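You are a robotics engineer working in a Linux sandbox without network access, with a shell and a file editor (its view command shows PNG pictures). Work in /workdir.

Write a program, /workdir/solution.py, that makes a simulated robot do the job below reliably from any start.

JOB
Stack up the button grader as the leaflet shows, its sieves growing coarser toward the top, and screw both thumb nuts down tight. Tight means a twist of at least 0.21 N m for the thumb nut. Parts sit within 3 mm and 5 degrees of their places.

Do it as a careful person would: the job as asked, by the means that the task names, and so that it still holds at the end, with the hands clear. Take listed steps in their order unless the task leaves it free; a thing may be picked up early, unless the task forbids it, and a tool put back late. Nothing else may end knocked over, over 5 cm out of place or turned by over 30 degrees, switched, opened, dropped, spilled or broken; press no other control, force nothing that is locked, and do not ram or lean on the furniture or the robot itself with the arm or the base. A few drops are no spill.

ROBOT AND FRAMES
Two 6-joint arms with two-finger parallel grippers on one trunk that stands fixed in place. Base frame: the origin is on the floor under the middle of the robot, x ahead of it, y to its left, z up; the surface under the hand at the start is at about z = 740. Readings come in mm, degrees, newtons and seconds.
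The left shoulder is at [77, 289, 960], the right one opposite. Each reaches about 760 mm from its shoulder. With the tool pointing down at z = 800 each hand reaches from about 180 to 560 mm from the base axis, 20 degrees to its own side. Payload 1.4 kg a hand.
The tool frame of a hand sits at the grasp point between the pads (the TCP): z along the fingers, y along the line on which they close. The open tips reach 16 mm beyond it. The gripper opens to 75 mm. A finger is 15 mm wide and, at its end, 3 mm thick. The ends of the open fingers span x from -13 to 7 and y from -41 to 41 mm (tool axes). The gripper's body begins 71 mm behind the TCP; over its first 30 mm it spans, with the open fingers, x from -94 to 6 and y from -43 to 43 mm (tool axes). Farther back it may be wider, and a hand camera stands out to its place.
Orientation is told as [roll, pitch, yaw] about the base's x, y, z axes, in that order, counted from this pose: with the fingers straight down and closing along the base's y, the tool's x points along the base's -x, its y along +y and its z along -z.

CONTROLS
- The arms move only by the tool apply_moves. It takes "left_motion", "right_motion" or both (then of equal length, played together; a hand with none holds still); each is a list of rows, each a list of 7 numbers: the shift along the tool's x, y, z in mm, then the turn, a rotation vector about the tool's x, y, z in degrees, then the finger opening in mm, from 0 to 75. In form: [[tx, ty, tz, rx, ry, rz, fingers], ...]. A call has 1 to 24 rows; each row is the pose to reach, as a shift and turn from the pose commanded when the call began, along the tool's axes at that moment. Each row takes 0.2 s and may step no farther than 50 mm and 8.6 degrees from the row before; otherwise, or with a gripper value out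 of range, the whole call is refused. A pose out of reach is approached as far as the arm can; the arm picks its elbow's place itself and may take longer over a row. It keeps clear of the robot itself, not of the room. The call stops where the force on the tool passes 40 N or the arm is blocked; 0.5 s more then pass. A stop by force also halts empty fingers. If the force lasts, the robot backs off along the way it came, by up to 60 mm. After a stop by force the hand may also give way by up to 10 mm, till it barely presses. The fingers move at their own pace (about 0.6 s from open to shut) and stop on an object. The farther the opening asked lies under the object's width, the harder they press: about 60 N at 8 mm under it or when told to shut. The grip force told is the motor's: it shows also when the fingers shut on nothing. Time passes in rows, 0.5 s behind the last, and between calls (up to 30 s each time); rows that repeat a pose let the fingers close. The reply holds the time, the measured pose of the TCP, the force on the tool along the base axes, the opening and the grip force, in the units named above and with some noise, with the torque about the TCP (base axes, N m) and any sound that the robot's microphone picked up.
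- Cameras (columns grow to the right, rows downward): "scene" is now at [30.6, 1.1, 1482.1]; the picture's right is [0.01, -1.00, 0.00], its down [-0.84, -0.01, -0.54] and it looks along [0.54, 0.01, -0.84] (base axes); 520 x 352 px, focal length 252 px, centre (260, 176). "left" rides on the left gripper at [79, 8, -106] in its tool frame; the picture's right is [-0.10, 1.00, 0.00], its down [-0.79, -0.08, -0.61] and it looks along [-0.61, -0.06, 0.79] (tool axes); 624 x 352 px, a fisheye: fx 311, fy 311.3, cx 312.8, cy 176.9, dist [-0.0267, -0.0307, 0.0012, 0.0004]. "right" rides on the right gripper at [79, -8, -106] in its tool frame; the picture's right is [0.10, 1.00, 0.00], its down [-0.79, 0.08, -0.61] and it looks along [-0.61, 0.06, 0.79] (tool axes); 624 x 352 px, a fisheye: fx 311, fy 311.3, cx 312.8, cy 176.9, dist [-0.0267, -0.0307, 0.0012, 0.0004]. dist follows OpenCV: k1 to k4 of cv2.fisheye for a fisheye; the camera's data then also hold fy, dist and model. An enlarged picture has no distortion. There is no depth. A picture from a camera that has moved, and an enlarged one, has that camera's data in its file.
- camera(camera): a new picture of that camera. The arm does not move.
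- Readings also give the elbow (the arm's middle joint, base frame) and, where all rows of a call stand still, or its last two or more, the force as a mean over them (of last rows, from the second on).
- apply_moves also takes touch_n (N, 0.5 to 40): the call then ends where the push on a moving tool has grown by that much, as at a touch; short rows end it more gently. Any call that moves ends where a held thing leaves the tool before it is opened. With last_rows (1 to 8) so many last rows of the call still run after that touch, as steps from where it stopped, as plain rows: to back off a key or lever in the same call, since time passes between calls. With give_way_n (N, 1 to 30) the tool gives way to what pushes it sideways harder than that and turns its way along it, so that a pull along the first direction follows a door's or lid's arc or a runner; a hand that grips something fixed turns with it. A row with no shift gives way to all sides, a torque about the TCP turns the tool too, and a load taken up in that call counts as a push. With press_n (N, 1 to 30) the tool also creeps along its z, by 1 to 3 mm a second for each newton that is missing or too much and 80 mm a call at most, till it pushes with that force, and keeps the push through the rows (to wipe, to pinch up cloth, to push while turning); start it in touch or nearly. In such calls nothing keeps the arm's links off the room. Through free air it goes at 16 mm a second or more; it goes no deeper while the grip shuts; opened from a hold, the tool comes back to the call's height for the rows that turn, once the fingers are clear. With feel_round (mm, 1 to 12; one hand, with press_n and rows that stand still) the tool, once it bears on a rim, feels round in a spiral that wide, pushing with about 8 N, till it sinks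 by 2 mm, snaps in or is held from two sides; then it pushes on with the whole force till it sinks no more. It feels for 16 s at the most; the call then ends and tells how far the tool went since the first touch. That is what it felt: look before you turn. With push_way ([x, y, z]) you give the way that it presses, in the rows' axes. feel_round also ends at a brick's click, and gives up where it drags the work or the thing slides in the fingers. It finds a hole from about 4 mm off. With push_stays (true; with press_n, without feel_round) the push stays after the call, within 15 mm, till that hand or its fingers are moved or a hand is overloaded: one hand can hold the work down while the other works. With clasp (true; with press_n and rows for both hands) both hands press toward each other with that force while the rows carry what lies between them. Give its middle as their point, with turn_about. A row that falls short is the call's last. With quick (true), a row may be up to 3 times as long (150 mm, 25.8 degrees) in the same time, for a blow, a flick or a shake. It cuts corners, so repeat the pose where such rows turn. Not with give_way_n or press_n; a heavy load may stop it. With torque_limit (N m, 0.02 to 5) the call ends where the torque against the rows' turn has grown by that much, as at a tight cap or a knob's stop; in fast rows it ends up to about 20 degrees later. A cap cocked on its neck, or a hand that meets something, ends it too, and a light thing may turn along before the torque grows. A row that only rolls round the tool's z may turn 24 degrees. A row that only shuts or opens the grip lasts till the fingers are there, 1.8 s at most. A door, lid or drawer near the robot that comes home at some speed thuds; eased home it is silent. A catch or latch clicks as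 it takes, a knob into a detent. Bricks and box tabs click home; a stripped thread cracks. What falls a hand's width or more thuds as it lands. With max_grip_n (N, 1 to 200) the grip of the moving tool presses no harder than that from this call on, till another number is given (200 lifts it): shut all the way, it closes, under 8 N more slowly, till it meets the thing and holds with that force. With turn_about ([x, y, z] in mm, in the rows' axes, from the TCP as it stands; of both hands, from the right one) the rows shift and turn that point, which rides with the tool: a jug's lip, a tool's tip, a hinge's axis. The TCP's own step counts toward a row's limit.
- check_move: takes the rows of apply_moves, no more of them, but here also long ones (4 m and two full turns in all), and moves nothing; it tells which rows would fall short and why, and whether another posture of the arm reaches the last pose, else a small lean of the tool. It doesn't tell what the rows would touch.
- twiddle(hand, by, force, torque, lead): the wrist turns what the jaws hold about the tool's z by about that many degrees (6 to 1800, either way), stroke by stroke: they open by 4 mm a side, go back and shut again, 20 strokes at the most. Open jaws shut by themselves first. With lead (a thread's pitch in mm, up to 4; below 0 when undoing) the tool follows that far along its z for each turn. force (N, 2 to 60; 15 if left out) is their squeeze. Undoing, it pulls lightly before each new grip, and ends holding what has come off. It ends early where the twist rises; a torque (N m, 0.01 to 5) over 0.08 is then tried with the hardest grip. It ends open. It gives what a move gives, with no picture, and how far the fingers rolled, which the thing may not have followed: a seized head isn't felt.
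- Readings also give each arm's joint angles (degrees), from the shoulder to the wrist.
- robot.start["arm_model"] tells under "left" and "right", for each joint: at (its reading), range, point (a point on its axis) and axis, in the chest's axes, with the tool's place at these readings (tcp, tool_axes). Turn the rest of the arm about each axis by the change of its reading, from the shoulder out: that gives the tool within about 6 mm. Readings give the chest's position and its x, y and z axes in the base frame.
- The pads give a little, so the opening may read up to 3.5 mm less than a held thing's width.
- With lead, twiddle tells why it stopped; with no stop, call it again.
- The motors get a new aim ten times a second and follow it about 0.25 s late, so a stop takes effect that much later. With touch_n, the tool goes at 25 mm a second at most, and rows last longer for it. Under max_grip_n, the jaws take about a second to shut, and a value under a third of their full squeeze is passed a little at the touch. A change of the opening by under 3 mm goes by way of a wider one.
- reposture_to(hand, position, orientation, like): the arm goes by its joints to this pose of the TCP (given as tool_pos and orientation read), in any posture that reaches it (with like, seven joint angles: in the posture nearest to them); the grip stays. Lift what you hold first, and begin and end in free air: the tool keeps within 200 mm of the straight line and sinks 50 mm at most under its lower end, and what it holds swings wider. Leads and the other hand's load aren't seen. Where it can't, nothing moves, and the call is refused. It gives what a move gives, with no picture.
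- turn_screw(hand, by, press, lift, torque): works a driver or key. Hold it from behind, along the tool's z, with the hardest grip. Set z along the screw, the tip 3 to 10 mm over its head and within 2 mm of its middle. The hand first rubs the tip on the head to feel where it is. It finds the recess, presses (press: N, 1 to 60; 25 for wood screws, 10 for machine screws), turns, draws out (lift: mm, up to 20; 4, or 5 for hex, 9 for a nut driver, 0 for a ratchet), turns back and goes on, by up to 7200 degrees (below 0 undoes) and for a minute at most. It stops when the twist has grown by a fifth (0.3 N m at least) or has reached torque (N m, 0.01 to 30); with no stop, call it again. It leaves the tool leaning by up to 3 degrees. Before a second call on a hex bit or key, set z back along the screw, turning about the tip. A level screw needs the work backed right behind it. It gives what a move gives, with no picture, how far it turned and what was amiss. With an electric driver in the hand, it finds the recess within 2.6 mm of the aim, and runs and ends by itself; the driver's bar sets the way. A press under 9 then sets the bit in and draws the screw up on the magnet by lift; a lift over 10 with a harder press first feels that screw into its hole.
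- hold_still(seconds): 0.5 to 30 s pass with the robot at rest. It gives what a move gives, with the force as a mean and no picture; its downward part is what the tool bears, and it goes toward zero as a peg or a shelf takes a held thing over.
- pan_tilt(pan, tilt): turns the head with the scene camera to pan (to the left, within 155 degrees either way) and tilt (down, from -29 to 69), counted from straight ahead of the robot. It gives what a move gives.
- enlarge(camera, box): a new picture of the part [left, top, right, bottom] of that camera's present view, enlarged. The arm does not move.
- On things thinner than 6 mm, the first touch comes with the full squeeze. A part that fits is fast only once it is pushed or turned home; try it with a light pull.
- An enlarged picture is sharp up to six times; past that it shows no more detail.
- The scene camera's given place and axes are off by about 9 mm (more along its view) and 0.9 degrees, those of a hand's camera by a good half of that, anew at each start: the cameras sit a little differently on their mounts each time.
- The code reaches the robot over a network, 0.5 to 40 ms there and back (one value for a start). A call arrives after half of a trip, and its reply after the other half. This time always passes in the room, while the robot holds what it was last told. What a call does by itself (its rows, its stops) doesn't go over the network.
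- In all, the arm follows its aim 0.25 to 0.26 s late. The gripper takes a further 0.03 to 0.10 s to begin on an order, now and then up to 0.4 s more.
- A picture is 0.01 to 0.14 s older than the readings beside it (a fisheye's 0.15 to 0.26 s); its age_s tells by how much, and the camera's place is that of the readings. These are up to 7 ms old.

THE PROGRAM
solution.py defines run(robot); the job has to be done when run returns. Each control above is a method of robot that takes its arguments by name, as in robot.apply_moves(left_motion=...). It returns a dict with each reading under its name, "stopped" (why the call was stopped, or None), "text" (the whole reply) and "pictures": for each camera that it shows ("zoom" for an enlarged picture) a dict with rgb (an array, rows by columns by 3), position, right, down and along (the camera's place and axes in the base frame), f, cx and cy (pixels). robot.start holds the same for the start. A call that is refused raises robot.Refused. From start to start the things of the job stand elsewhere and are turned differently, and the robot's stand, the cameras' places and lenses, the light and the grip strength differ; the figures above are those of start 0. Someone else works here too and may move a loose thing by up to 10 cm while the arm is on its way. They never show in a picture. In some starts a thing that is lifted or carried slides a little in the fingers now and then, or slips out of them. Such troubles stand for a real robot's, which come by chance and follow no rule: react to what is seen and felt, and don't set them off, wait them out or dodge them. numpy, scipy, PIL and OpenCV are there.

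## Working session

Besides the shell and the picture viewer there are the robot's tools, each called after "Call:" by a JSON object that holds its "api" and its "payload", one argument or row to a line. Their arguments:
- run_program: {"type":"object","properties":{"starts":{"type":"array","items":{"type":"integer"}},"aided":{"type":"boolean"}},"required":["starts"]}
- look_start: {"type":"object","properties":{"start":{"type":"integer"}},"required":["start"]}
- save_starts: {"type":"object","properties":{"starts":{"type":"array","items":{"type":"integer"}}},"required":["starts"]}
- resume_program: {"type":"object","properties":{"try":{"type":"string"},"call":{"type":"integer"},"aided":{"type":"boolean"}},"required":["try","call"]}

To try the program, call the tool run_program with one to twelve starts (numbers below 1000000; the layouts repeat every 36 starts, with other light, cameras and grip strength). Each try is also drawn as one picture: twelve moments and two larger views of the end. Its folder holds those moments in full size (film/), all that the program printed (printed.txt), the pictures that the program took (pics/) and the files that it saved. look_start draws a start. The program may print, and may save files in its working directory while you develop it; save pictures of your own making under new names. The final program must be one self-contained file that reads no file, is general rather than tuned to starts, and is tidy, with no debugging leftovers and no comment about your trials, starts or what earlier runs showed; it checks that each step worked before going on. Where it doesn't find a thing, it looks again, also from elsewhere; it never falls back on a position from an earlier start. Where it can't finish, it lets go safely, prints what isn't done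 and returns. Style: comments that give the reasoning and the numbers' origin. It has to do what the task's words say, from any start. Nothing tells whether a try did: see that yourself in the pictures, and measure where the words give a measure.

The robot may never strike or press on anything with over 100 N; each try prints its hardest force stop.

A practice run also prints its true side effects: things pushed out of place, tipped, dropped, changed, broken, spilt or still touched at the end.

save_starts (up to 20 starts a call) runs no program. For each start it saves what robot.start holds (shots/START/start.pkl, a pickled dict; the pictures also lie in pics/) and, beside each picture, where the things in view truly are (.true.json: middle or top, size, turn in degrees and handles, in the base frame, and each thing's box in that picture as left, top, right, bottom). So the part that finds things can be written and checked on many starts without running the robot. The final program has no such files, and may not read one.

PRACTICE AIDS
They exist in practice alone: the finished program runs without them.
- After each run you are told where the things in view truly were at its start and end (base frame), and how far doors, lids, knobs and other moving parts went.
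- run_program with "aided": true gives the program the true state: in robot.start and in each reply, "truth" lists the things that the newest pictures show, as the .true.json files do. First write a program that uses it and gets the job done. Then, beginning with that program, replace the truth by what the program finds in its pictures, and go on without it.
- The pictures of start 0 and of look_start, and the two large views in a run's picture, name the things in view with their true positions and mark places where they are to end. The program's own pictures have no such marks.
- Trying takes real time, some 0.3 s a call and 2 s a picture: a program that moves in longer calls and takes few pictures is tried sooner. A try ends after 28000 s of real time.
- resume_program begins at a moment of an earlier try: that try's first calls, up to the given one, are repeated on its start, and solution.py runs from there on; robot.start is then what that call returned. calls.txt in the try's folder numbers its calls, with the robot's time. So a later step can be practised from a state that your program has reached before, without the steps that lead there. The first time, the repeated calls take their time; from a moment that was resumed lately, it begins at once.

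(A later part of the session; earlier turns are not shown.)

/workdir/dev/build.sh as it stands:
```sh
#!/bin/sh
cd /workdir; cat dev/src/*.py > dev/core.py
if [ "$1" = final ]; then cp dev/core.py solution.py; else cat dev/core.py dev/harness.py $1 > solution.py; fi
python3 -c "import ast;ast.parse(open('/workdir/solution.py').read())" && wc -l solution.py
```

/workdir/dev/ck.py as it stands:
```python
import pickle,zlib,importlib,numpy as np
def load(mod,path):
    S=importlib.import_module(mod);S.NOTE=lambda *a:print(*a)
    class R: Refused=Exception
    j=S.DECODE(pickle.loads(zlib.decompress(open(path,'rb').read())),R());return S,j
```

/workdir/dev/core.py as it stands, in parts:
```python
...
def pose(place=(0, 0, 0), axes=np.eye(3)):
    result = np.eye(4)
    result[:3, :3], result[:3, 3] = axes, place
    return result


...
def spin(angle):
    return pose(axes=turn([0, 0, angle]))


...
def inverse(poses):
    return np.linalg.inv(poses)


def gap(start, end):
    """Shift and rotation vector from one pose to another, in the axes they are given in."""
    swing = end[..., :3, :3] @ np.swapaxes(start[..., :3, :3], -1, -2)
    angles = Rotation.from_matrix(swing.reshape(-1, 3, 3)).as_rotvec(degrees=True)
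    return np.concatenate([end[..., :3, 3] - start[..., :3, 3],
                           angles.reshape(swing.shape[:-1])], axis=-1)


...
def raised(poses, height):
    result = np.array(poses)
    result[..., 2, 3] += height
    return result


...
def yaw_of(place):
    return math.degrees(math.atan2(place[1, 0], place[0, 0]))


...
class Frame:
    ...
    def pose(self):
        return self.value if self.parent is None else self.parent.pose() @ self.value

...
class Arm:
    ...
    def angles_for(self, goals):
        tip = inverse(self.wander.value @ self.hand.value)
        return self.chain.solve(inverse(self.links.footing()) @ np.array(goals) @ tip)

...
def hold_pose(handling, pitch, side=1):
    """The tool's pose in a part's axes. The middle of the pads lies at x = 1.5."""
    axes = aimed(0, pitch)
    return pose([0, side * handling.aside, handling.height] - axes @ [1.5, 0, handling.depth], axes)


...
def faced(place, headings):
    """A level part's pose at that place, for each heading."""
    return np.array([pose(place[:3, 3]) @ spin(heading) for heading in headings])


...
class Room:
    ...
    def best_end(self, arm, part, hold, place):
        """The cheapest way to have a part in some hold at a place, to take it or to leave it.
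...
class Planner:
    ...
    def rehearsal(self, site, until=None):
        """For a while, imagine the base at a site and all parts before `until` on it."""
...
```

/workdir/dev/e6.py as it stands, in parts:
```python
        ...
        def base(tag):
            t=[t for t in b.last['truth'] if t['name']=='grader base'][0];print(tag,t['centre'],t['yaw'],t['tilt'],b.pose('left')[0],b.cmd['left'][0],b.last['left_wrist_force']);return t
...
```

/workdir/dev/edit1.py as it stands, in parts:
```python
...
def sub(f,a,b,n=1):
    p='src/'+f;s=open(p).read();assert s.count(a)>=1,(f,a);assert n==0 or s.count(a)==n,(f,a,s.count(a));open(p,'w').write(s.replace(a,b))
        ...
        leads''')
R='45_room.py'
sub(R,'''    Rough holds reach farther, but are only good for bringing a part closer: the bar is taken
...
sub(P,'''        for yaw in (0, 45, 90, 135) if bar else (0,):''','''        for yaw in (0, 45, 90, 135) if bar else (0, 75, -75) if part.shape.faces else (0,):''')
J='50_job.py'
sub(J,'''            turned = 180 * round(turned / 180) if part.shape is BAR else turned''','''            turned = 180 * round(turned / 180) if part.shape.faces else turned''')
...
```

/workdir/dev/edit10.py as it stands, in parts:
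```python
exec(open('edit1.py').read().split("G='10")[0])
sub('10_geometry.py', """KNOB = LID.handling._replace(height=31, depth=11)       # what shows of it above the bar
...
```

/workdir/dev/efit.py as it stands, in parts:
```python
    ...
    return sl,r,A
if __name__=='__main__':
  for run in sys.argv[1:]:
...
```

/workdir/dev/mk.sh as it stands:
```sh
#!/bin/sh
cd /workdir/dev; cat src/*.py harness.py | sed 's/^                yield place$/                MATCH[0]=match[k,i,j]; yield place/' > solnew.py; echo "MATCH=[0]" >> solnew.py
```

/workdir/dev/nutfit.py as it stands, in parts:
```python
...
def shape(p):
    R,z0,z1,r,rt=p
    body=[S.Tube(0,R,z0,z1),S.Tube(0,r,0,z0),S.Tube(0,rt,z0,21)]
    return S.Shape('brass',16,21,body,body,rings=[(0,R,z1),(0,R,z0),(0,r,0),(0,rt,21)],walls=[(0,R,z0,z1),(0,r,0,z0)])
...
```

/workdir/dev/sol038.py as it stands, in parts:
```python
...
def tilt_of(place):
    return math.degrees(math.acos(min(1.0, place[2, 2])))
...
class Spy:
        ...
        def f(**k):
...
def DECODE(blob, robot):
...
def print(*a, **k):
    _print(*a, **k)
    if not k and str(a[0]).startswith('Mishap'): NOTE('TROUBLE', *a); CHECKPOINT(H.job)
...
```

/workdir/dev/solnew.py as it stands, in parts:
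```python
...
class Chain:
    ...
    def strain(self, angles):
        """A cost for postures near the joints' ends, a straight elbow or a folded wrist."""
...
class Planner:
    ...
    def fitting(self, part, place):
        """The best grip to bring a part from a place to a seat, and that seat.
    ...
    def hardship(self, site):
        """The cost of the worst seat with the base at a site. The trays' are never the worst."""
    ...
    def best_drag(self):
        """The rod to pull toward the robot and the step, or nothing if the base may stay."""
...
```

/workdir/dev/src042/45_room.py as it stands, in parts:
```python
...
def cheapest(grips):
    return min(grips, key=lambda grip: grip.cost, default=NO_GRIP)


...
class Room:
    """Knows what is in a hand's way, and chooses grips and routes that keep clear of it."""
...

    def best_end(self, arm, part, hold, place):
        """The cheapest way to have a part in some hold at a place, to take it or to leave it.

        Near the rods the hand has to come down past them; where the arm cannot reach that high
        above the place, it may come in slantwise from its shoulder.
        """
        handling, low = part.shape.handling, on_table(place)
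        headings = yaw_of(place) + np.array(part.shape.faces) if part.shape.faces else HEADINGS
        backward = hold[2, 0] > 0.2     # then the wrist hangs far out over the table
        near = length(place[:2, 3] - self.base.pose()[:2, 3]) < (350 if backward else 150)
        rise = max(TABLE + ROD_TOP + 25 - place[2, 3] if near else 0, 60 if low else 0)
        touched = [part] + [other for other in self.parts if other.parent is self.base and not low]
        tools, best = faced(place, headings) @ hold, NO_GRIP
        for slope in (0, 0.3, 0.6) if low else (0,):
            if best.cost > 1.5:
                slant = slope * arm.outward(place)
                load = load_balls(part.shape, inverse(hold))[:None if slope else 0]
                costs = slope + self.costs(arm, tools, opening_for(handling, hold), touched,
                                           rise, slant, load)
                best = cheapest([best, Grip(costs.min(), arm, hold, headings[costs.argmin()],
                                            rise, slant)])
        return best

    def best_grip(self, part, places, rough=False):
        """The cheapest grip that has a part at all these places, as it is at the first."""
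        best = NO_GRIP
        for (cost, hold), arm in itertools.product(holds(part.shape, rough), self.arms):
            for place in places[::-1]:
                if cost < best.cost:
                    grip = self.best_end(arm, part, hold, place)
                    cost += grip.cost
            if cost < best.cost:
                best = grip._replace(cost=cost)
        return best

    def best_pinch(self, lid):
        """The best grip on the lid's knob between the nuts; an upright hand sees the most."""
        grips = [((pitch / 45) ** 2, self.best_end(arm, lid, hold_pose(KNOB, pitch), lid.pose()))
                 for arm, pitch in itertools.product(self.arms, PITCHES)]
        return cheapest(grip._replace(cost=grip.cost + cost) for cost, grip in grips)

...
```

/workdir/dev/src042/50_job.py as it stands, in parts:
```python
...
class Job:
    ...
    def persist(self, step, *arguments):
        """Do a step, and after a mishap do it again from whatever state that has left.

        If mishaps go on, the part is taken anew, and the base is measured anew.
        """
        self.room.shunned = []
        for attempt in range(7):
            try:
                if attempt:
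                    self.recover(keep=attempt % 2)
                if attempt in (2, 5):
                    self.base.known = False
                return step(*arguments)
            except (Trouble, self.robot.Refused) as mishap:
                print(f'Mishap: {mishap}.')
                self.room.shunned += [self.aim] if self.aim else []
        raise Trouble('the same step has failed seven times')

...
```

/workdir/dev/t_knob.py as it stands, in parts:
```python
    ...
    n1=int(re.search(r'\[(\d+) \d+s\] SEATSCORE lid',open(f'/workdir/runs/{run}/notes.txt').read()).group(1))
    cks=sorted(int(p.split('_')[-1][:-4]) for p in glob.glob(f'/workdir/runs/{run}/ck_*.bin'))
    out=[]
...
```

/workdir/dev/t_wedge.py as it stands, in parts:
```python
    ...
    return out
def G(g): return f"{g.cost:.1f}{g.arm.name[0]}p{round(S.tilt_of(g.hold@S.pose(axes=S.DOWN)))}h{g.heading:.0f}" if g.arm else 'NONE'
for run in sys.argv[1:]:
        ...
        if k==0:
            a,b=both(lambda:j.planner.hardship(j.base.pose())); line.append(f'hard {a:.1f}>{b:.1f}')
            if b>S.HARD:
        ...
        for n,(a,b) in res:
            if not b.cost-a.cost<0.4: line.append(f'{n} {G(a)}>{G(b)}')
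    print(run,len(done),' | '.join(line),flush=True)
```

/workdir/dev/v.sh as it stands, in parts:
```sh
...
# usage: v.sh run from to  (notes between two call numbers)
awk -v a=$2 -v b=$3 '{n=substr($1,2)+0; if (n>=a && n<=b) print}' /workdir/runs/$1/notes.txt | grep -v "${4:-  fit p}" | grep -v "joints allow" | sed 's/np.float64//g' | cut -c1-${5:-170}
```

View /workdir/runs/042_start26/film.png

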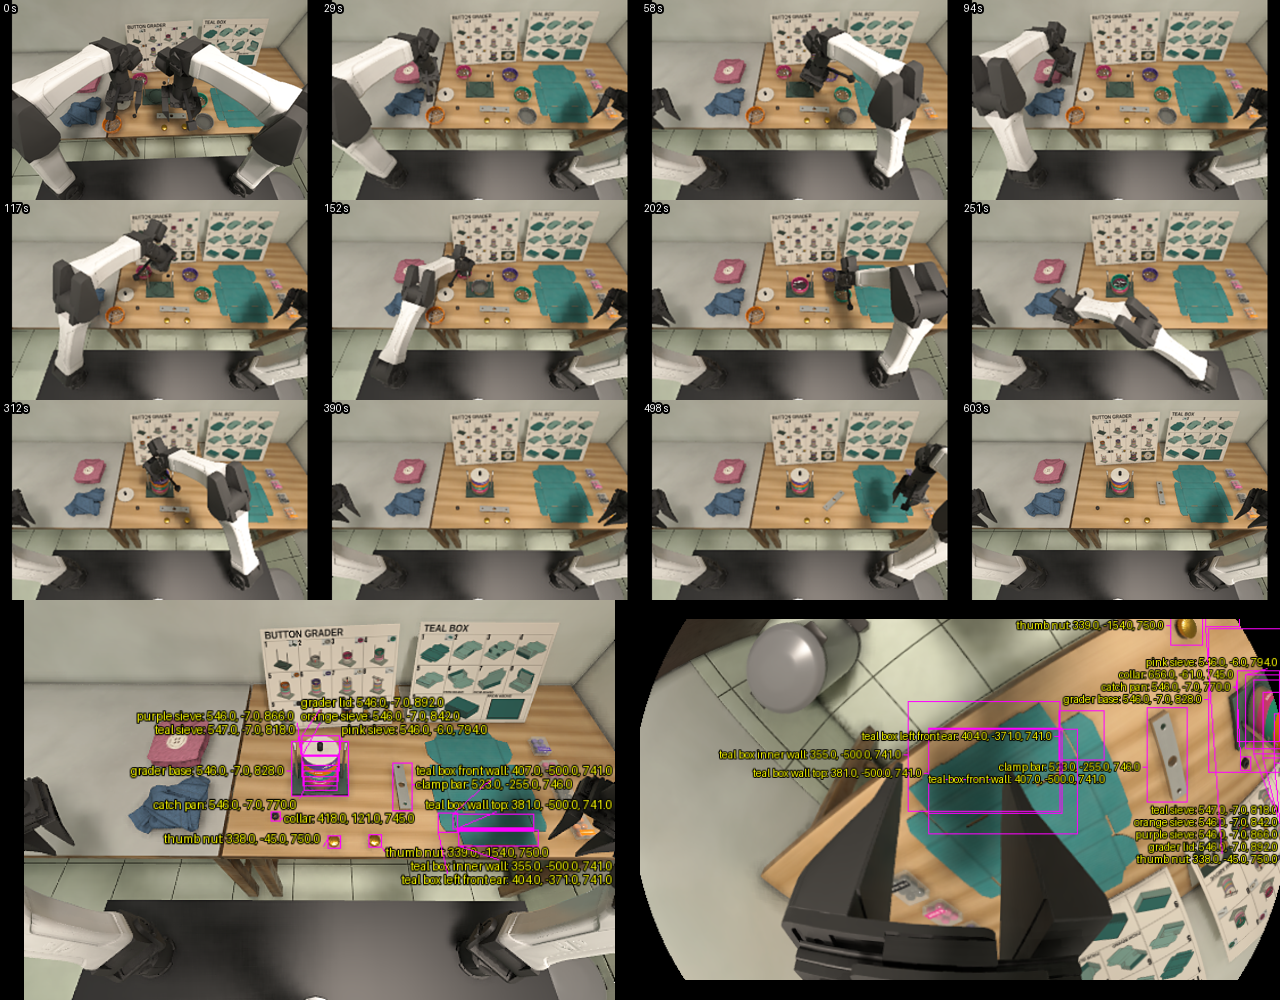

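```bash
cd /workdir; awk '{print $1,$2,$4}' runs/042_start26/calls.txt | sed -n 280,385p | tr '\n' ';'; echo; sed -n 14,75p dev/src/40_arm.py; cp dev/final042.py dev/sol042.py; cat dev/harness.py >> dev/sol042.py
```

```text
280 422.9 apply_moves;281 423.9 apply_moves;282 425.2 apply_moves;283 426.2 hold_still;284 426.2 enlarge;285 428.4 apply_moves;286 433.7 apply_moves;287 437.6 apply_moves;288 438.4 reposture_to;289 438.4 enlarge;290 438.4 enlarge;291 438.5 enlarge;292 438.5 enlarge;293 438.5 enlarge;294 438.5 enlarge;295 439.2 enlarge;296 444.8 apply_moves;297 446.9 apply_moves;298 448.1 apply_moves;299 449.1 hold_still;300 449.1 enlarge;301 450.9 apply_moves;302 451.9 hold_still;303 451.9 enlarge;304 454.8 apply_moves;305 456.2 apply_moves;306 458.1 apply_moves;307 459.1 hold_still;308 459.1 enlarge;309 465.2 apply_moves;310 470.0 apply_moves;311 471.0 hold_still;312 471.0 enlarge;313 479.4 apply_moves;314 482.3 apply_moves;315 483.6 apply_moves;316 484.6 hold_still;317 484.6 enlarge;318 487.3 apply_moves;319 488.2 apply_moves;320 489.7 apply_moves;321 490.7 hold_still;322 490.7 enlarge;323 492.5 apply_moves;324 498.1 apply_moves;325 501.1 apply_moves;326 501.8 reposture_to;327 507.2 apply_moves;328 512.6 apply_moves;329 513.3 apply_moves;330 514.4 apply_moves;331 515.4 hold_still;332 515.4 enlarge;333 516.9 apply_moves;334 517.9 hold_still;335 517.9 enlarge;336 520.1 apply_moves;337 521.5 apply_moves;338 524.0 apply_moves;339 524.7 reposture_to;340 525.6 apply_moves;341 526.7 apply_moves;342 532.1 apply_moves;343 537.4 apply_moves;344 539.5 apply_moves;345 540.3 reposture_to;346 540.3 enlarge;347 540.3 enlarge;348 540.4 enlarge;349 540.4 enlarge;350 540.4 enlarge;351 540.4 enlarge;352 541.1 enlarge;353 541.7 enlarge;354 541.8 enlarge;355 547.9 apply_moves;356 550.8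 apply_moves;357 551.7 apply_moves;358 552.7 hold_still;359 552.7 enlarge;360 554.1 apply_moves;361 555.1 hold_still;362 555.2 enlarge;363 557.4 apply_moves;364 558.8 apply_moves;365 560.7 apply_moves;366 561.7 hold_still;367 561.8 enlarge;368 567.2 apply_moves;369 570.4 apply_moves;370 571.4 hold_still;371 571.4 enlarge;372 581.9 apply_moves;373 585.5 apply_moves;374 587.0 apply_moves;375 588.0 hold_still;376 588.0 enlarge;377 590.8 apply_moves;378 591.7 apply_moves;379 593.0 apply_moves;380 594.0 hold_still;381 594.0 enlarge;382 596.0 apply_moves;383 601.4 apply_moves;384 602.5 apply_moves;385 603.2 reposture_to;
DROOP = np.array([0, 0.14, -0.1, 0.5, 0.8, 0])
LOAD_FRICTION = np.array([0, 0.1, 0, 0, 0, 0])
STIFFNESS = np.radians([80, 80, 80, 5, 5, 5])
EASY = np.array([0, 30, 90, 30, 90, 0.0])       # mid-range posture, elbow up


class Chain:
    """The arm as its readings have it, for many postures at once."""

    def __init__(self, model, chest):
        self.axes = unit(np.array(model['axis'])[JOINTS])
        self.points = np.array(model['point'])[JOINTS] + chest
        self.zero, self.limits = np.array(model['at'])[JOINTS], np.array(model['range'])[JOINTS].T
        left, _, right = np.linalg.svd(np.array(model['tool_axes']).T)
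        self.tool = pose(np.add(model['tcp'], chest), left @ right)
        self.screws = np.zeros((6, 4, 4))
        for screw, axis, point in zip(self.screws, self.axes, self.points):
            screw[:3, :3], screw[:3, 3] = skew(axis), np.cross(point, axis)

    def unfold(self, angles):
        """The tool's pose, and each joint's axis with a point on it."""
        swing = np.radians(angles - self.zero)[..., None, None]
        steps = (np.eye(4) + np.sin(swing) * self.screws
                 + (1 - np.cos(swing)) * (self.screws @ self.screws))
        for k in range(1, 6):
            steps[..., k, :, :] = steps[..., k - 1, :, :] @ steps[..., k, :, :]
        axes = (steps[..., :3, :3] @ self.axes[..., None])[..., 0]
        return steps[..., 5, :, :] @ self.tool, axes, carry(steps, self.points[:, None])[..., 0, :]

    def forward(self, angles):
        """The tool's pose, and how it shifts and turns for a degree of each joint."""
        tool, axes, points = self.unfold(angles)
        arms = tool[..., None, :3, 3] - points
        return tool, np.swapaxes(np.concatenate([np.radians(np.cross(axes, arms)), axes], -1),
                                 -1, -2)

    def solve(self, goals, seed=None):
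        """Joint angles for each pose by damped Newton steps; NaN where there are none."""
        angles = np.tile(EASY if seed is None else seed, (len(goals), 1))
        if seed is None:
            wrist = carry(goals, [[-44, 0, -168]])[:, 0] - self.points[0]
            angles[:, 0] = self.axes[0, 2] * np.degrees(np.arctan2(wrist[:, 1], wrist[:, 0]))
        busy = np.arange(len(goals))
        for _ in range(30):
            tool, slopes = self.forward(angles[busy])
            miss, back = gap(tool, goals[busy]), np.swapaxes(slopes, 1, 2)
            step = np.linalg.solve(back @ slopes + 1e-3 * np.eye(6), back @ miss[..., None])[..., 0]
            step *= np.minimum(1, 20 / (abs(step).max(1, keepdims=True) + 1e-9))
            # Under 16 degrees the elbow would flip over.
            angles[busy] = np.maximum(angles[busy] + step, [-400, -400, 16, -400, 1, -400])
            busy = busy[abs(miss).max(1) > 2e-3]
            if not len(busy):
                break
        angles[busy] = np.nan
        return angles

    def strain(self, angles):
        """A cost for postures near the joints' ends, a straight elbow or a folded wrist."""
        room = np.minimum(angles - self.limits[0], self.limits[1] - angles).min(-1)
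        room = np.minimum(room, angles[..., 2] - 24)
        cost = (np.exp((12 - room.clip(0)) / 6) + ((angles[..., 4] - 90) / 55) ** 4
                + ((angles[..., 4] - 90) / 80) ** 2)
```

```bash
cd /workdir; dev/build.sh
```

```text
2545 solution.py
```

Call:
{"api": "run_program", "payload": {
  "starts": [26],
  "aided": true
}}

```text
start 26: the program ran to its end; ended at 1421 s after 890 calls; force stops 0; side effects: none; picture: runs/043_start26/film.png
truly, at the start (base frame, mm): grader base middle [546.0, -7.0, 828.0], turned -90.0 degrees; catch pan middle [362.0, -263.0, 755.0], turned 142.0 degrees; pink sieve middle [677.0, 99.0, 755.0], turned -82.0 degrees; teal sieve middle [503.0, -261.0, 755.0], turned 84.0 degrees; orange sieve middle [365.0, 236.0, 755.0], turned -69.0 degrees; purple sieve middle [656.0, -202.0, 755.0], turned -95.0 degrees; grader lid middle [507.0, 199.0, 757.0], turned 1.0 degrees; clamp bar middle [409.0, -89.0, 746.0], turned -93.0 degrees; collar middle [656.0, -61.0, 745.0], turned 152.0 degrees; collar middle [418.0, 121.0, 745.0], turned -172.0 degrees; thumb nut middle [338.0, -45.0, 750.0], turned 176.0 degrees; thumb nut middle [339.0, -154.0, 750.0], turned -71.0 degrees; blue t-shirt middle [449.0, 411.0, 762.0], its own corners (two of the hem, then the upper outer ends) [[422.0, 426.0, 741.0], [466.0, 378.0, 776.0], [463.0, 330.0, 773.0], [413.0, 511.0, 746.0]], the middle of its top edge [552.0, 348.0, 744.0], 25% lying open; teal box left front ear middle [404.0, -371.0, 741.0], turned to -0.0 degrees (shut 90.0, open 0.0)
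truly, at the end (base frame, mm): grader base middle [546.0, -7.0, 828.0], turned -90.0 degrees; catch pan middle [546.0, -7.0, 770.0], turned 159.0 degrees; pink sieve middle [545.0, -7.0, 794.0], turned -95.0 degrees; teal sieve middle [545.0, -6.0, 818.0], turned 140.0 degrees; orange sieve middle [545.0, -7.0, 842.0], turned -101.0 degrees; purple sieve middle [546.0, -6.0, 866.0], turned -62.0 degrees; grader lid middle [547.0, -7.0, 892.0], turned -66.0 degrees; clamp bar middle [546.0, -6.0, 891.0], turned 90.0 degrees; collar middle [546.0, 60.0, 902.0], turned 136.0 degrees; collar middle [546.0, -74.0, 902.0], turned 163.0 degrees; thumb nut middle [546.0, 60.0, 918.0], turned 12.0 degrees; thumb nut middle [545.0, -74.0, 917.0], turned 48.0 degrees; teal box inner wall middle [355.0, -500.0, 741.0], turned to -0.0 degrees (shut 90.0, open 0.0); teal box wall top middle [381.0, -500.0, 741.0], turned to -0.0 degrees (shut 90.0, open 0.0); teal box front wall middle [407.0, -500.0, 741.0], turned to -0.0 degrees (shut 90.0, open 0.0); teal box left front ear middle [404.0, -371.0, 741.0], turned to -0.0 degrees (shut 90.0, open 0.0)
truly, parts that move: teal box left front ear turns from 90 (shut) to 0 (open) degrees: -0 at the start, -0 to -0 on the way, -0 at the end; teal box inner wall turns from 90 (shut) to 0 (open) degrees: -0 at the start, -0 to -0 on the way, -0 at the end; teal box wall top turns from 90 (shut) to 0 (open) degrees: -0 at the start, -0 to -0 on the way, -0 at the end; teal box front wall turns from 90 (shut) to 0 (open) degrees: -0 at the start, -0 to -0 on the way, -0 at the end; teal box left side turns from 90 (shut) to 0 (open) degrees: 0 at the start, 0 to 0 on the way, 0 at the end; teal box left back ear turns from 90 (shut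) to 0 (open) degrees: 0 at the start, 0 to 0 on the way, 0 at the end; teal box left lid wing turns from 90 (shut) to 0 (open) degrees: 0 at the start, 0 to 0 on the way, 0 at the end
Mishap: the left arm stopped: stopped in row 7 (left hand): the held thing left the tool; the commanded pose is now the measured one.
Mishap: the clamp bar cannot be seated as it is held.
Mishap: the clamp bar cannot be seated as it is held.
Mishap: a pose is out of the right arm's reach.
Mishap: a pose is out of the right arm's reach.
The grader is stacked up and tight.
```

```bash
cd /workdir; cp dev/final042.py solution.py; grep -n "hardship\|DRAG\|relay\|TROUBLE\|PICK\|CHECKP" runs/043_start26/notes.txt | cut -c1-200 | sed 's/np.float64//g' | tail -70
```

```text
45:[51 70s] CHECKPOINT 51
46:[51 70s] hardship [521.51  -3.28] 2.48
47:[51 70s] CHECKPOINT 51
48:[51 70s] PICK catch pan (1.34, 'left', 41, -72.0, 60, array([ 0., -0., -0.]))
106:[90 144s] CHECKPOINT 90
107:[90 144s] PICK pink sieve (1.32, 'left', 41, -40.0, 60, array([ 0., -0., -0.]))
172:[120 188s] CHECKPOINT 120
173:[120 188s] PICK teal sieve (0.99, 'right', 35, 8.0, 60, array([ 0.,  0., -0.]))
237:[158 253s] CHECKPOINT 158
238:[158 253s] PICK orange sieve (0.88, 'right', 35, 80.0, 60, array([ 0.,  0., -0.]))
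293:[189 301s] CHECKPOINT 189
294:[189 301s] PICK purple sieve (0.8, 'right', 35, 16.0, 60, array([ 0.,  0., -0.]))
348:[219 341s] CHECKPOINT 219
349:[219 341s] PICK lid (0.87, 'left', 35, -16.0, 60, array([ 0., -0., -0.]))
367:[234 371s] TROUBLE Mishap: the left arm stopped: stopped in row 7 (left hand): the held thing left the tool; the commanded pose is now the measured one.
368:[234 371s] CHECKPOINT 234
377:[247 381s] PICK lid (1.03, 'left', 35, 24.0, 60, array([ 0., -0., -0.]))
437:[289 437s] CHECKPOINT 289
438:[289 437s] PICK clamp bar (3.37, 'right', 46, 87.24721620749635, 60, array([ 0.,  0., -0.]))
463:[305 466s] TROUBLE Mishap: the clamp bar cannot be seated as it is held.
464:[305 466s] CHECKPOINT 305
465:[305 466s] TROUBLE Mishap: the clamp bar cannot be seated as it is held.
466:[305 466s] CHECKPOINT 305
467:[305 466s] relay clamp bar (0.28, 'right', 46, 0.0, 60, array([ 0.,  0., -0.])) 3.46 (array([ 400., -228.]), 0.0)
488:[325 495s] PICK clamp bar (2.87, 'right', 46, 0.25266766540350954, 60, array([ 0.,  0., -0.]))
516:[342 527s] TROUBLE Mishap: a pose is out of the right arm's reach.
517:[342 527s] CHECKPOINT 342
518:[342 527s] TROUBLE Mishap: a pose is out of the right arm's reach.
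519:[342 527s] CHECKPOINT 342
520:[342 527s] relay clamp bar (1.04, 'right', 46, 315.0, 60, array([ 0.,  0., -0.])) 3.81 (array([ 448., -204.]), 135.0)
529:[353 547s] PICK clamp bar (3.8, 'left', 50, -44.784514904389304, 60, array([ 0., -0., -0.]))
572:[392 604s] CHECKPOINT 392
573:[392 604s] PICK collar (0.48, 'right', 28, 48.0, 60, array([ 0.,  0., -0.]))
622:[428 660s] CHECKPOINT 428
623:[428 660s] PICK collar (2.24, 'right', 50, 48.0, 200, array([ 0.,  0., -0.]))
673:[462 708s] CHECKPOINT 462
674:[462 708s] PICK thumb nut (0.56, 'right', 28, 48.0, 60, array([ 0.,  0., -0.]))
821:[617 967s] CHECKPOINT 617
822:[617 967s] PICK thumb nut (0.57, 'left', 28, -48.0, 60, array([ 0., -0., -0.]))
977:[779 1253s] CHECKPOINT 779
```

```bash
cd /workdir/dev; export OMP_NUM_THREADS=1 OPENBLAS_NUM_THREADS=1; sed -n 437,572p ../runs/043_start26/notes.txt | grep -v "  fit p" | cut -c1-170 | sed 's/np.float64//g' | head -70; cat > t_26.py <<'E'
import sys, numpy as np
from ck import load
def G(g): return f"{g.cost:.2f}{g.arm.name[0]}p{round(S.tilt_of(g.hold@S.pose(axes=S.DOWN)))}h{g.heading:.0f}" if g.arm else 'NONE'
for n in (51,289,305,342):
    S,j=load('sol042',f'/workdir/runs/043_start26/ck_{n}.bin'); bar=j.stack[6]
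    print(n,j.base.pose()[:3,3],S.yaw_of(j.base.pose()))
    seat=j.base.pose()@S.pose([0,0,bar.level])
    for arm in j.arms:
        if arm.held:
            hold=S.inverse(bar.value); print('hold',hold[:3,3],S.tilt_of(hold@S.pose(axes=S.DOWN)),S.gap(S.hold_pose(bar.shape.handling,46),hold))
            for h in (0,180):
                for up in (0,37,51,55): print(h,up,arm.angles_for([S.raised(seat@S.spin(h)@hold,up)])[0])
    if n in (51,289):
        for arm in j.arms:
          print(arm.chain.limits)
          for p in (28,35,41,46,50,56):
            with j.planner.rehearsal(j.base.pose(),bar):
                g=j.room.best_end(arm,bar,S.hold_pose(bar.shape.handling,p),seat)
            t=S.faced(seat,[-90*arm.side])[0]@S.hold_pose(bar.shape.handling,p)
            print(arm.name,p,G(g),arm.angles_for([t,S.raised(t,55)]).round(0).tolist())
E
python3 t_26.py
```

```text
[289 437s] CHECKPOINT 289
[289 437s] PICK clamp bar (3.37, 'right', 46, 87.24721620749635, 60, array([ 0.,  0., -0.]))
[297 456s] look pick base teal clam coll thum! thum False
[297 456s]   err base(-25.6,4.0,-0.2) clam(-24.0,3.6,-0.0)
[300 459s] look pick base! catc! pink clam coll thum thum False
[300 459s]   err base(-25.5,4.0,-0.2) clam(-24.0,3.6,-0.0)
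[301 462s]     landed [ 0.46  0.39 -0.52  0.02 -0.19 -0.32]
[302 463s] gripped clamp bar 32.0 49.7
[305 466s] look pick base clam catc! pink teal oran thum thum False
[305 466s]   err base(-24.4,3.7,-0.2) clam(-24.0,3.0,0.2)
[305 466s] TROUBLE Mishap: the clamp bar cannot be seated as it is held.
[305 466s] CHECKPOINT 305
[305 466s] TROUBLE Mishap: the clamp bar cannot be seated as it is held.
[305 466s] CHECKPOINT 305
[305 466s] relay clamp bar (0.28, 'right', 46, 0.0, 60, array([ 0.,  0., -0.])) 3.46 (array([ 400., -228.]), 0.0)
[309 476s] look set_down base! clam catc! pink teal oran False
[309 476s]   err base(-24.4,3.6,-0.2) clam(-25.0,2.6,0.2)
[310 479s] release clamp bar
[314 482s] look release base! catc! pink teal oran clam False
[314 482s]   err base(-24.5,3.7,-0.2) clam(-25.0,3.0,0.0)
[325 495s] settle base [516.  -4.] {0: 0.94}
[325 495s] search: missing []
[325 495s]   err base(-24.3,3.5,-0.5) catc(-22.7,3.4,-0.5) pink(-23.3,3.2,-0.4) teal(-23.1,2.6,-0.4) oran(-23.2,2.7,-0.5) purp(-23.6,2.7,-0.5) lid(-23.6,3.3,-0.5) clam(-2
[325 495s] PICK clamp bar (2.87, 'right', 46, 0.25266766540350954, 60, array([ 0.,  0., -0.]))
[330 505s] look pick base catc! teal oran clam coll False
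[330 505s]   err base(-24.4,3.7,-0.5) clam(-25.2,3.1,0.0)
[333 508s] look pick base! catc! pink teal oran clam False
[333 508s]   err base(-24.5,3.8,-0.5) clam(-25.2,3.1,0.0)
[334 511s]     landed [ 1.29  0.1  -0.45 -0.09  0.26  0.08]
[335 512s] gripped clamp bar 31.7 50.2
[338 515s] look pick base clam catc! teal oran purp lid False
[338 515s]   err base(-24.5,3.7,-0.5) clam(-24.8,3.3,0.7)
[342 527s] look look_at_grader clam oran purp lid coll [-1.78  5.98 48.97]
[342 527s]   err base(-23.8,4.0,-0.4) clam(-22.6,3.2,0.5 t1)
[342 527s] TROUBLE Mishap: a pose is out of the right arm's reach.
[342 527s] CHECKPOINT 342
[342 527s] TROUBLE Mishap: a pose is out of the right arm's reach.
[342 527s] CHECKPOINT 342
[342 527s] relay clamp bar (1.04, 'right', 46, 315.0, 60, array([ 0.,  0., -0.])) 3.81 (array([ 448., -204.]), 135.0)
[347 539s] look set_down clam [-202.52   76.05 -116.69]
[347 539s]   err base(-23.8,4.0,-0.4) clam(-24.0,3.1,1.0)
[348 542s] release clamp bar
[352 545s] look release clam [-200.89   74.83 -144.66]
[352 545s]   err base(-23.9,4.1,-0.4) clam(-24.0,3.9,0.0)
[353 547s] PICK clamp bar (3.8, 'left', 50, -44.784514904389304, 60, array([ 0., -0., -0.]))
[362 570s] look pick clam [-200.71   75.09 -144.66]
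[362 570s]   err base(-23.8,4.1,-0.4) clam(-24.2,4.0,0.0)
[365 573s] look pick clam [-200.76   75.21 -144.66]
[365 573s]   err base(-23.8,4.1,-0.4) clam(-24.2,4.0,0.0)
[366 575s]     landed [-0.25  0.22 -0.39 -0.07  0.15  0.08]
[367 576s] gripped clamp bar 31.6 50.0
[370 579s] look pick clam [-200.73   72.33  -89.87]
[370 579s]   err base(-23.8,4.1,-0.4) clam(-24.3,3.1,1.8)
[373 584s] look look_at_grader clam oran purp lid thum [-0.92 -3.01 41.79]
[373 584s]   err base(-24.0,4.0,-0.4) clam(-22.9,3.9,-0.6 t1)
[376 587s] look enter clam oran purp lid thum [-0.27 -2.08 39.97]
[376 587s]   err base(-24.1,3.9,-0.3) lid(-23.5,3.8,-0.2) clam(-22.9,4.2,-0.4 t1)
[379 592s]     landed [-0.27  0.49 -0.39  0.09  0.27  0.02]
[381 593s] look enter clam oran purp lid thum [-0.15  1.05 36.46]
[381 593s]   err base(-24.2,3.9,-0.3) lid(-23.7,3.7,-0.2) clam(-23.1,4.0,0.2)
[382 595s] down 26.0 True [-0.49  0.16 26.44] [6.4, -1.8, -1.2]
[383 596s] down 16.83 True [-0.45  0.28 15.54] [14.5, -4.5, 0.3]
[384 597s] down 7.67 True [-0.82 -0.09  6.04] [1.5, -1.6, -2.1]
[385 598s] down -1.5 True [-0.69 -0.03  0.03] [-1.1, 0.1, -1.2]
[387 599s] look look_at_stack base clam pink teal oran purp lid coll thum [-0.16  0.27  0.69]
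[387 599s]   err base(-24.4,3.8,-0.3) lid(-24.1,3.0,-0.1) clam(-24.1,3.9,-0.6)
[387 599s] release clamp bar
[391 603s] look release oran purp lid clam thum [0.07 0.2  0.61]
[391 603s]   err base(-24.4,3.7,-0.3) clam(-24.1,3.7,0.4)
[392 604s] SEATED clamp bar [-0. -0.  0.] ca[-1.  0.] pi[-1.  0.] te[-1.  1.] or[-2.  1.] pu[-1.  1.] li[0. 0.]
51 [521.51  -3.28 740.01] 89.71211490434932
[[-148.  -88.    2.  -88.    2. -118.]
 [ 173.  118.  175.   88.  178.  118.]]
left 28 NONE [[nan, nan, nan, nan, nan, nan], [nan, nan, nan, nan, nan, nan]]
left 35 NONE [[nan, nan, nan, nan, nan, nan], [nan, nan, nan, nan, nan, nan]]
left 41 NONE [[25.0, 63.0, 32.0, 66.0, 53.0, -58.0], [nan, nan, nan, nan, nan, nan]]
left 46 NONE [[24.0, 58.0, 44.0, 57.0, 49.0, -58.0], [nan, nan, nan, nan, nan, nan]]
left 50 1.94lp50h270 [[22.0, 55.0, 51.0, 51.0, 45.0, -57.0], [22.0, 58.0, 32.0, 66.0, 45.0, -57.0]]
left 56 1.70lp56h270 [[21.0, 52.0, 59.0, 42.0, 39.0, -55.0], [21.0, 52.0, 47.0, 54.0, 39.0, -55.0]]
[[-148.  -88.    2.  -88.    2. -118.]
 [ 173.  118.  175.   88.  178.  118.]]
right 28 NONE [[nan, nan, nan, nan, nan, nan], [nan, nan, nan, nan, nan, nan]]
right 35 NONE [[26.0, 65.0, 26.0, 73.0, 58.0, -59.0], [nan, nan, nan, nan, nan, nan]]
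right 41 NONE [[24.0, 57.0, 43.0, 61.0, 53.0, -59.0], [nan, nan, nan, nan, nan, nan]]
right 46 1.51rp46h90 [[23.0, 54.0, 51.0, 54.0, 48.0, -58.0], [23.0, 58.0, 32.0, 70.0, 48.0, -59.0]]
right 50 1.25rp50h90 [[22.0, 52.0, 57.0, 49.0, 44.0, -58.0], [22.0, 53.0, 42.0, 62.0, 44.0, -58.0]]
right 56 1.69rp56h90 [[20.0, 50.0, 64.0, 40.0, 38.0, -56.0], [20.0, 49.0, 53.0, 52.0, 38.0, -56.0]]
289 [520.46  -2.71 740.21] 89.65377230700825
[[-148.  -88.    2.  -88.    2. -118.]
 [ 173.  118.  175.   88.  178.  118.]]
left 28 NONE [[nan, nan, nan, nan, nan, nan], [nan, nan, nan, nan, nan, nan]]
left 35 NONE [[nan, nan, nan, nan, nan, nan], [nan, nan, nan, nan, nan, nan]]
left 41 NONE [[25.0, 63.0, 32.0, 66.0, 53.0, -58.0], [nan, nan, nan, nan, nan, nan]]
left 46 NONE [[24.0, 58.0, 44.0, 57.0, 49.0, -58.0], [nan, nan, nan, nan, nan, nan]]
left 50 1.96lp50h270 [[22.0, 55.0, 51.0, 51.0, 45.0, -57.0], [22.0, 58.0, 32.0, 66.0, 45.0, -57.0]]
left 56 1.70lp56h270 [[21.0, 52.0, 59.0, 42.0, 39.0, -56.0], [21.0, 52.0, 47.0, 54.0, 39.0, -56.0]]
[[-148.  -88.    2.  -88.    2. -118.]
 [ 173.  118.  175.   88.  178.  118.]]
right 28 NONE [[nan, nan, nan, nan, nan, nan], [nan, nan, nan, nan, nan, nan]]
right 35 NONE [[26.0, 64.0, 28.0, 72.0, 58.0, -59.0], [nan, nan, nan, nan, nan, nan]]
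right 41 NONE [[24.0, 57.0, 43.0, 61.0, 53.0, -59.0], [nan, nan, nan, nan, nan, nan]]
right 46 1.38rp46h90 [[23.0, 54.0, 52.0, 54.0, 48.0, -58.0], [23.0, 57.0, 33.0, 69.0, 48.0, -58.0]]
right 50 1.23rp50h90 [[22.0, 52.0, 57.0, 48.0, 44.0, -58.0], [22.0, 53.0, 43.0, 62.0, 44.0, -58.0]]
right 56 1.69rp56h90 [[20.0, 49.0, 64.0, 40.0, 38.0, -56.0], [20.0, 49.0, 53.0, 52.0, 38.0, -56.0]]
305 [521.55  -3.4  740.29] 90.49970676603873
hold [-8.26 -0.04 17.16] 46.04646050744505 [-0.67 -0.04  0.25  0.28 -0.05  0.29]
0 0 [ 22.7   55.29  48.28  56.46  47.44 -59.45]
0 37 [ 22.66  57.19  36.27  66.61  47.42 -59.51]
0 51 [ 22.64  59.53  28.54  72.02  47.42 -59.53]
0 55 [ 22.64  60.7   25.29  74.09  47.42 -59.53]
180 0 [nan nan nan nan nan nan]
180 37 [nan nan nan nan nan nan]
180 51 [nan nan nan nan nan nan]
180 55 [nan nan nan nan nan nan]
342 [522.18  -3.08 740.06] 90.22572490412077
hold [-9.08 -0.03 17.41] 46.28718753196567 [-1.49 -0.03  0.5   0.15 -0.29 -0.02]
0 0 [ 22.62  55.95  47.29  55.87  47.63 -58.41]
0 37 [ 22.58  58.1   34.77  66.26  47.62 -58.45]
0 51 [ 22.57  60.86  26.17  72.11  47.61 -58.47]
0 55 [ 22.57  62.46  22.07  74.62  47.61 -58.48]
180 0 [nan nan nan nan nan nan]
180 37 [nan nan nan nan nan nan]
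180 51 [nan nan nan nan nan nan]
180 55 [nan nan nan nan nan nan]
```

```bash
cd /workdir/dev; export OMP_NUM_THREADS=1 OPENBLAS_NUM_THREADS=1; python3 - <<'E'
exec(open('edit1.py').read().split("G='10")[0])
sub('45_room.py','''                                           rise, slant, load)
                best = cheapest(''','''                                           rise, slant, load)
                if not low:
                    # Once taken, a part sits a millimetre and a degree off its planned hold, which
                    # costs as much reach as lifting it by 20 mm. That much should be to spare.
                    spare = arm.chain.strain(arm.angles_for(raised(tools, rise + 20)))
                    costs += 1.5 * np.isinf(spare)
                best = cheapest(''')
sub('50_job.py','for attempt in range(7):\n            try:','for attempt in range(9):\n            try:')
sub('50_job.py','if attempt in (2, 5):','if attempt % 3 == 2:')
sub('50_job.py','has failed seven times','has failed nine times')
E
cat src/*.py > solnew.py; cat > t_spare.py <<'E'
import sys, glob, numpy as np, os, time, importlib
import sol042 as S, solnew as N, pickle, zlib
S.NOTE=lambda *a:None
def load(path):
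    class R: Refused=Exception
    return S.DECODE(pickle.loads(zlib.decompress(open(path,'rb').read())),R())
src=open('solnew.py').read(); a=src.index('    def best_end('); b=src.index('    def best_grip(')
ns=vars(S); exec('class Tmp:\n'+src[a:b],ns); old,new=S.Room.best_end,S.Tmp.best_end
def both(f):
    out=[]
    for m in (old,new): S.Room.best_end=m; out.append(f())
    return out
def G(g): return f"{g.cost:.1f}{g.arm.name[0]}p{round(S.tilt_of(g.hold@S.pose(axes=S.DOWN)))}h{g.heading:.0f}" if g.arm else 'NONE'
def D(d): return d and (int(d[0]),int(d[1][0]))
if __name__=='__main__':
  for run in sys.argv[1:]:
    cks=sorted(glob.glob(f'/workdir/runs/{run}/ck_*.bin'),key=lambda p:int(p.split('_')[-1][:-4])); done=set(); line=[]
    for k,ck in enumerate(cks):
        j=load(ck); j.room.shunned=[]
        if not all(p.known for p in j.parts) or any(a.held for a in j.arms): continue
        part=next((p for p in j.stack if not p.seated),None)
        if k==0:
            a,b=both(lambda:j.planner.hardship(j.base.pose())); line.append(f'hard {a:.1f}>{b:.1f}')
            if b>S.HARD:
                a,b=both(lambda:j.planner.best_drag()); line.append(f'drag {D(a)}>{D(b)}')
            if run[:3]!='043': continue
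        key=j.stack.index(part) if part else -1
        if key in done: continue
        done.add(key)
        if part: res=[(part.name[:4],both(lambda:j.planner.fitting(part,part.pose())[0]))]
        else: res=[('pinch',both(lambda:j.room.best_pinch(j.stack[5])))]
        for n,(a,b) in res:
            if G(a)!=G(b): line.append(f'{n} {G(a)}>{G(b)}')
    print(run,len(done),' | '.join(line),flush=True)
E
(python3 t_spare.py 043_start26 $(ls ../runs | grep -E "^038") > /tmp/w1.txt 2>&1 &) ; timeout 300 python3 t_spare.py $(ls ../runs | grep -E "^036") > /tmp/w2.txt 2>&1; sleep 5; cat /tmp/w1.txt /tmp/w2.txt
```

```text
043_start26 12 hard 2.5>2.5 | lid 0.9lp35h-16>0.9lp41h-16 | clam 3.4rp46h87>4.2rp50h87
038_start218 12 hard 1.4>1.4 | lid 0.6lp28h-8>0.7lp35h-8
038_start220 12 teal 1.0rp35h24>1.1rp41h24 | oran 1.0rp35h72>1.1rp41h64 | purp 1.0rp35h16>1.1rp41h16
038_start221 12 hard 1.3>1.3 | clam 1.1lp20h-32>1.1lp28h-32
038_start224 12 
038_start225 12 hard inf>inf | drag (67, -35)>(67, -35) | thum 1.7lp46h-56>1.8lp50h-56
038_start226 12 hard 1.7>1.7
038_start227 12 hard inf>inf | drag (-67, -35)>(-67, -35)
038_start228 12 hard 1.6>2.0 | thum 0.6rp20h8>0.6rp28h-40
038_start231 12 hard 1.9>3.1 | drag None>(67, -35) | clam 2.9rp50h90>4.4rp50h90
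038_start232 12 hard 1.8>1.8
036_start180 11 hard 2.1>2.5 | clam 3.5rp46h88>4.0rp50h88
036_start181 11 hard 1.7>1.7 | pinch 0.7rp28h24>0.7rp35h48
036_start183 11 hard 2.4>2.4 | coll 2.4lp50h-64>3.0rp50h80
036_start184 11 hard 1.9>1.9 | oran 1.0rp35h72>1.1rp41h64 | purp 1.0rp35h16>1.1rp41h16
036_start186 12 hard inf>inf | drag (-67, -35)>(67, -35) | clam 3.1rp50h81>4.6rp50h81
036_start187 11 hard 1.9>1.9 | coll 1.0rp35h80>1.0rp41h72
036_start189 12 hard inf>inf | drag (67, -35)>(67, -35) | coll 1.5lp46h-48>2.0lp50h-48
036_start191 12 hard inf>inf | drag (-67, -35)>(-67, -35)
036_start193 12 hard inf>inf | drag (-67, -35)>(-67, -35)
036_start194 11 hard 2.1>2.1
036_start196 6 hard 1.8>1.8
036_start198 12 hard 1.8>1.9 | teal 0.9rp28h16>1.0rp35h16 | clam 1.9rp41h45>2.1rp46h45
```

```bash
cd /workdir; dev/build.sh final; cp -r dev/src dev/src044; cp solution.py dev/final044.py; awk 'length>100{print FILENAME": "FNR}' solution.py; diff dev/final042.py solution.py
```

```text
2368 solution.py
1514a1515,1519
>                 if not low:
>                     # Once taken, a part sits a millimetre and a degree off its planned hold, which
>                     # costs as much reach as lifting it by 20 mm. That much should be to spare.
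>                     spare = arm.chain.strain(arm.angles_for(raised(tools, rise + 20)))
>                     costs += 1.5 * np.isinf(spare)
2310c2315
<         for attempt in range(7):
---
>         for attempt in range(9):
2314c2319
<                 if attempt in (2, 5):
---
>                 if attempt % 3 == 2:
2320c2325
<         raise Trouble('the same step has failed seven times')
---
>         raise Trouble('the same step has failed nine times')
```

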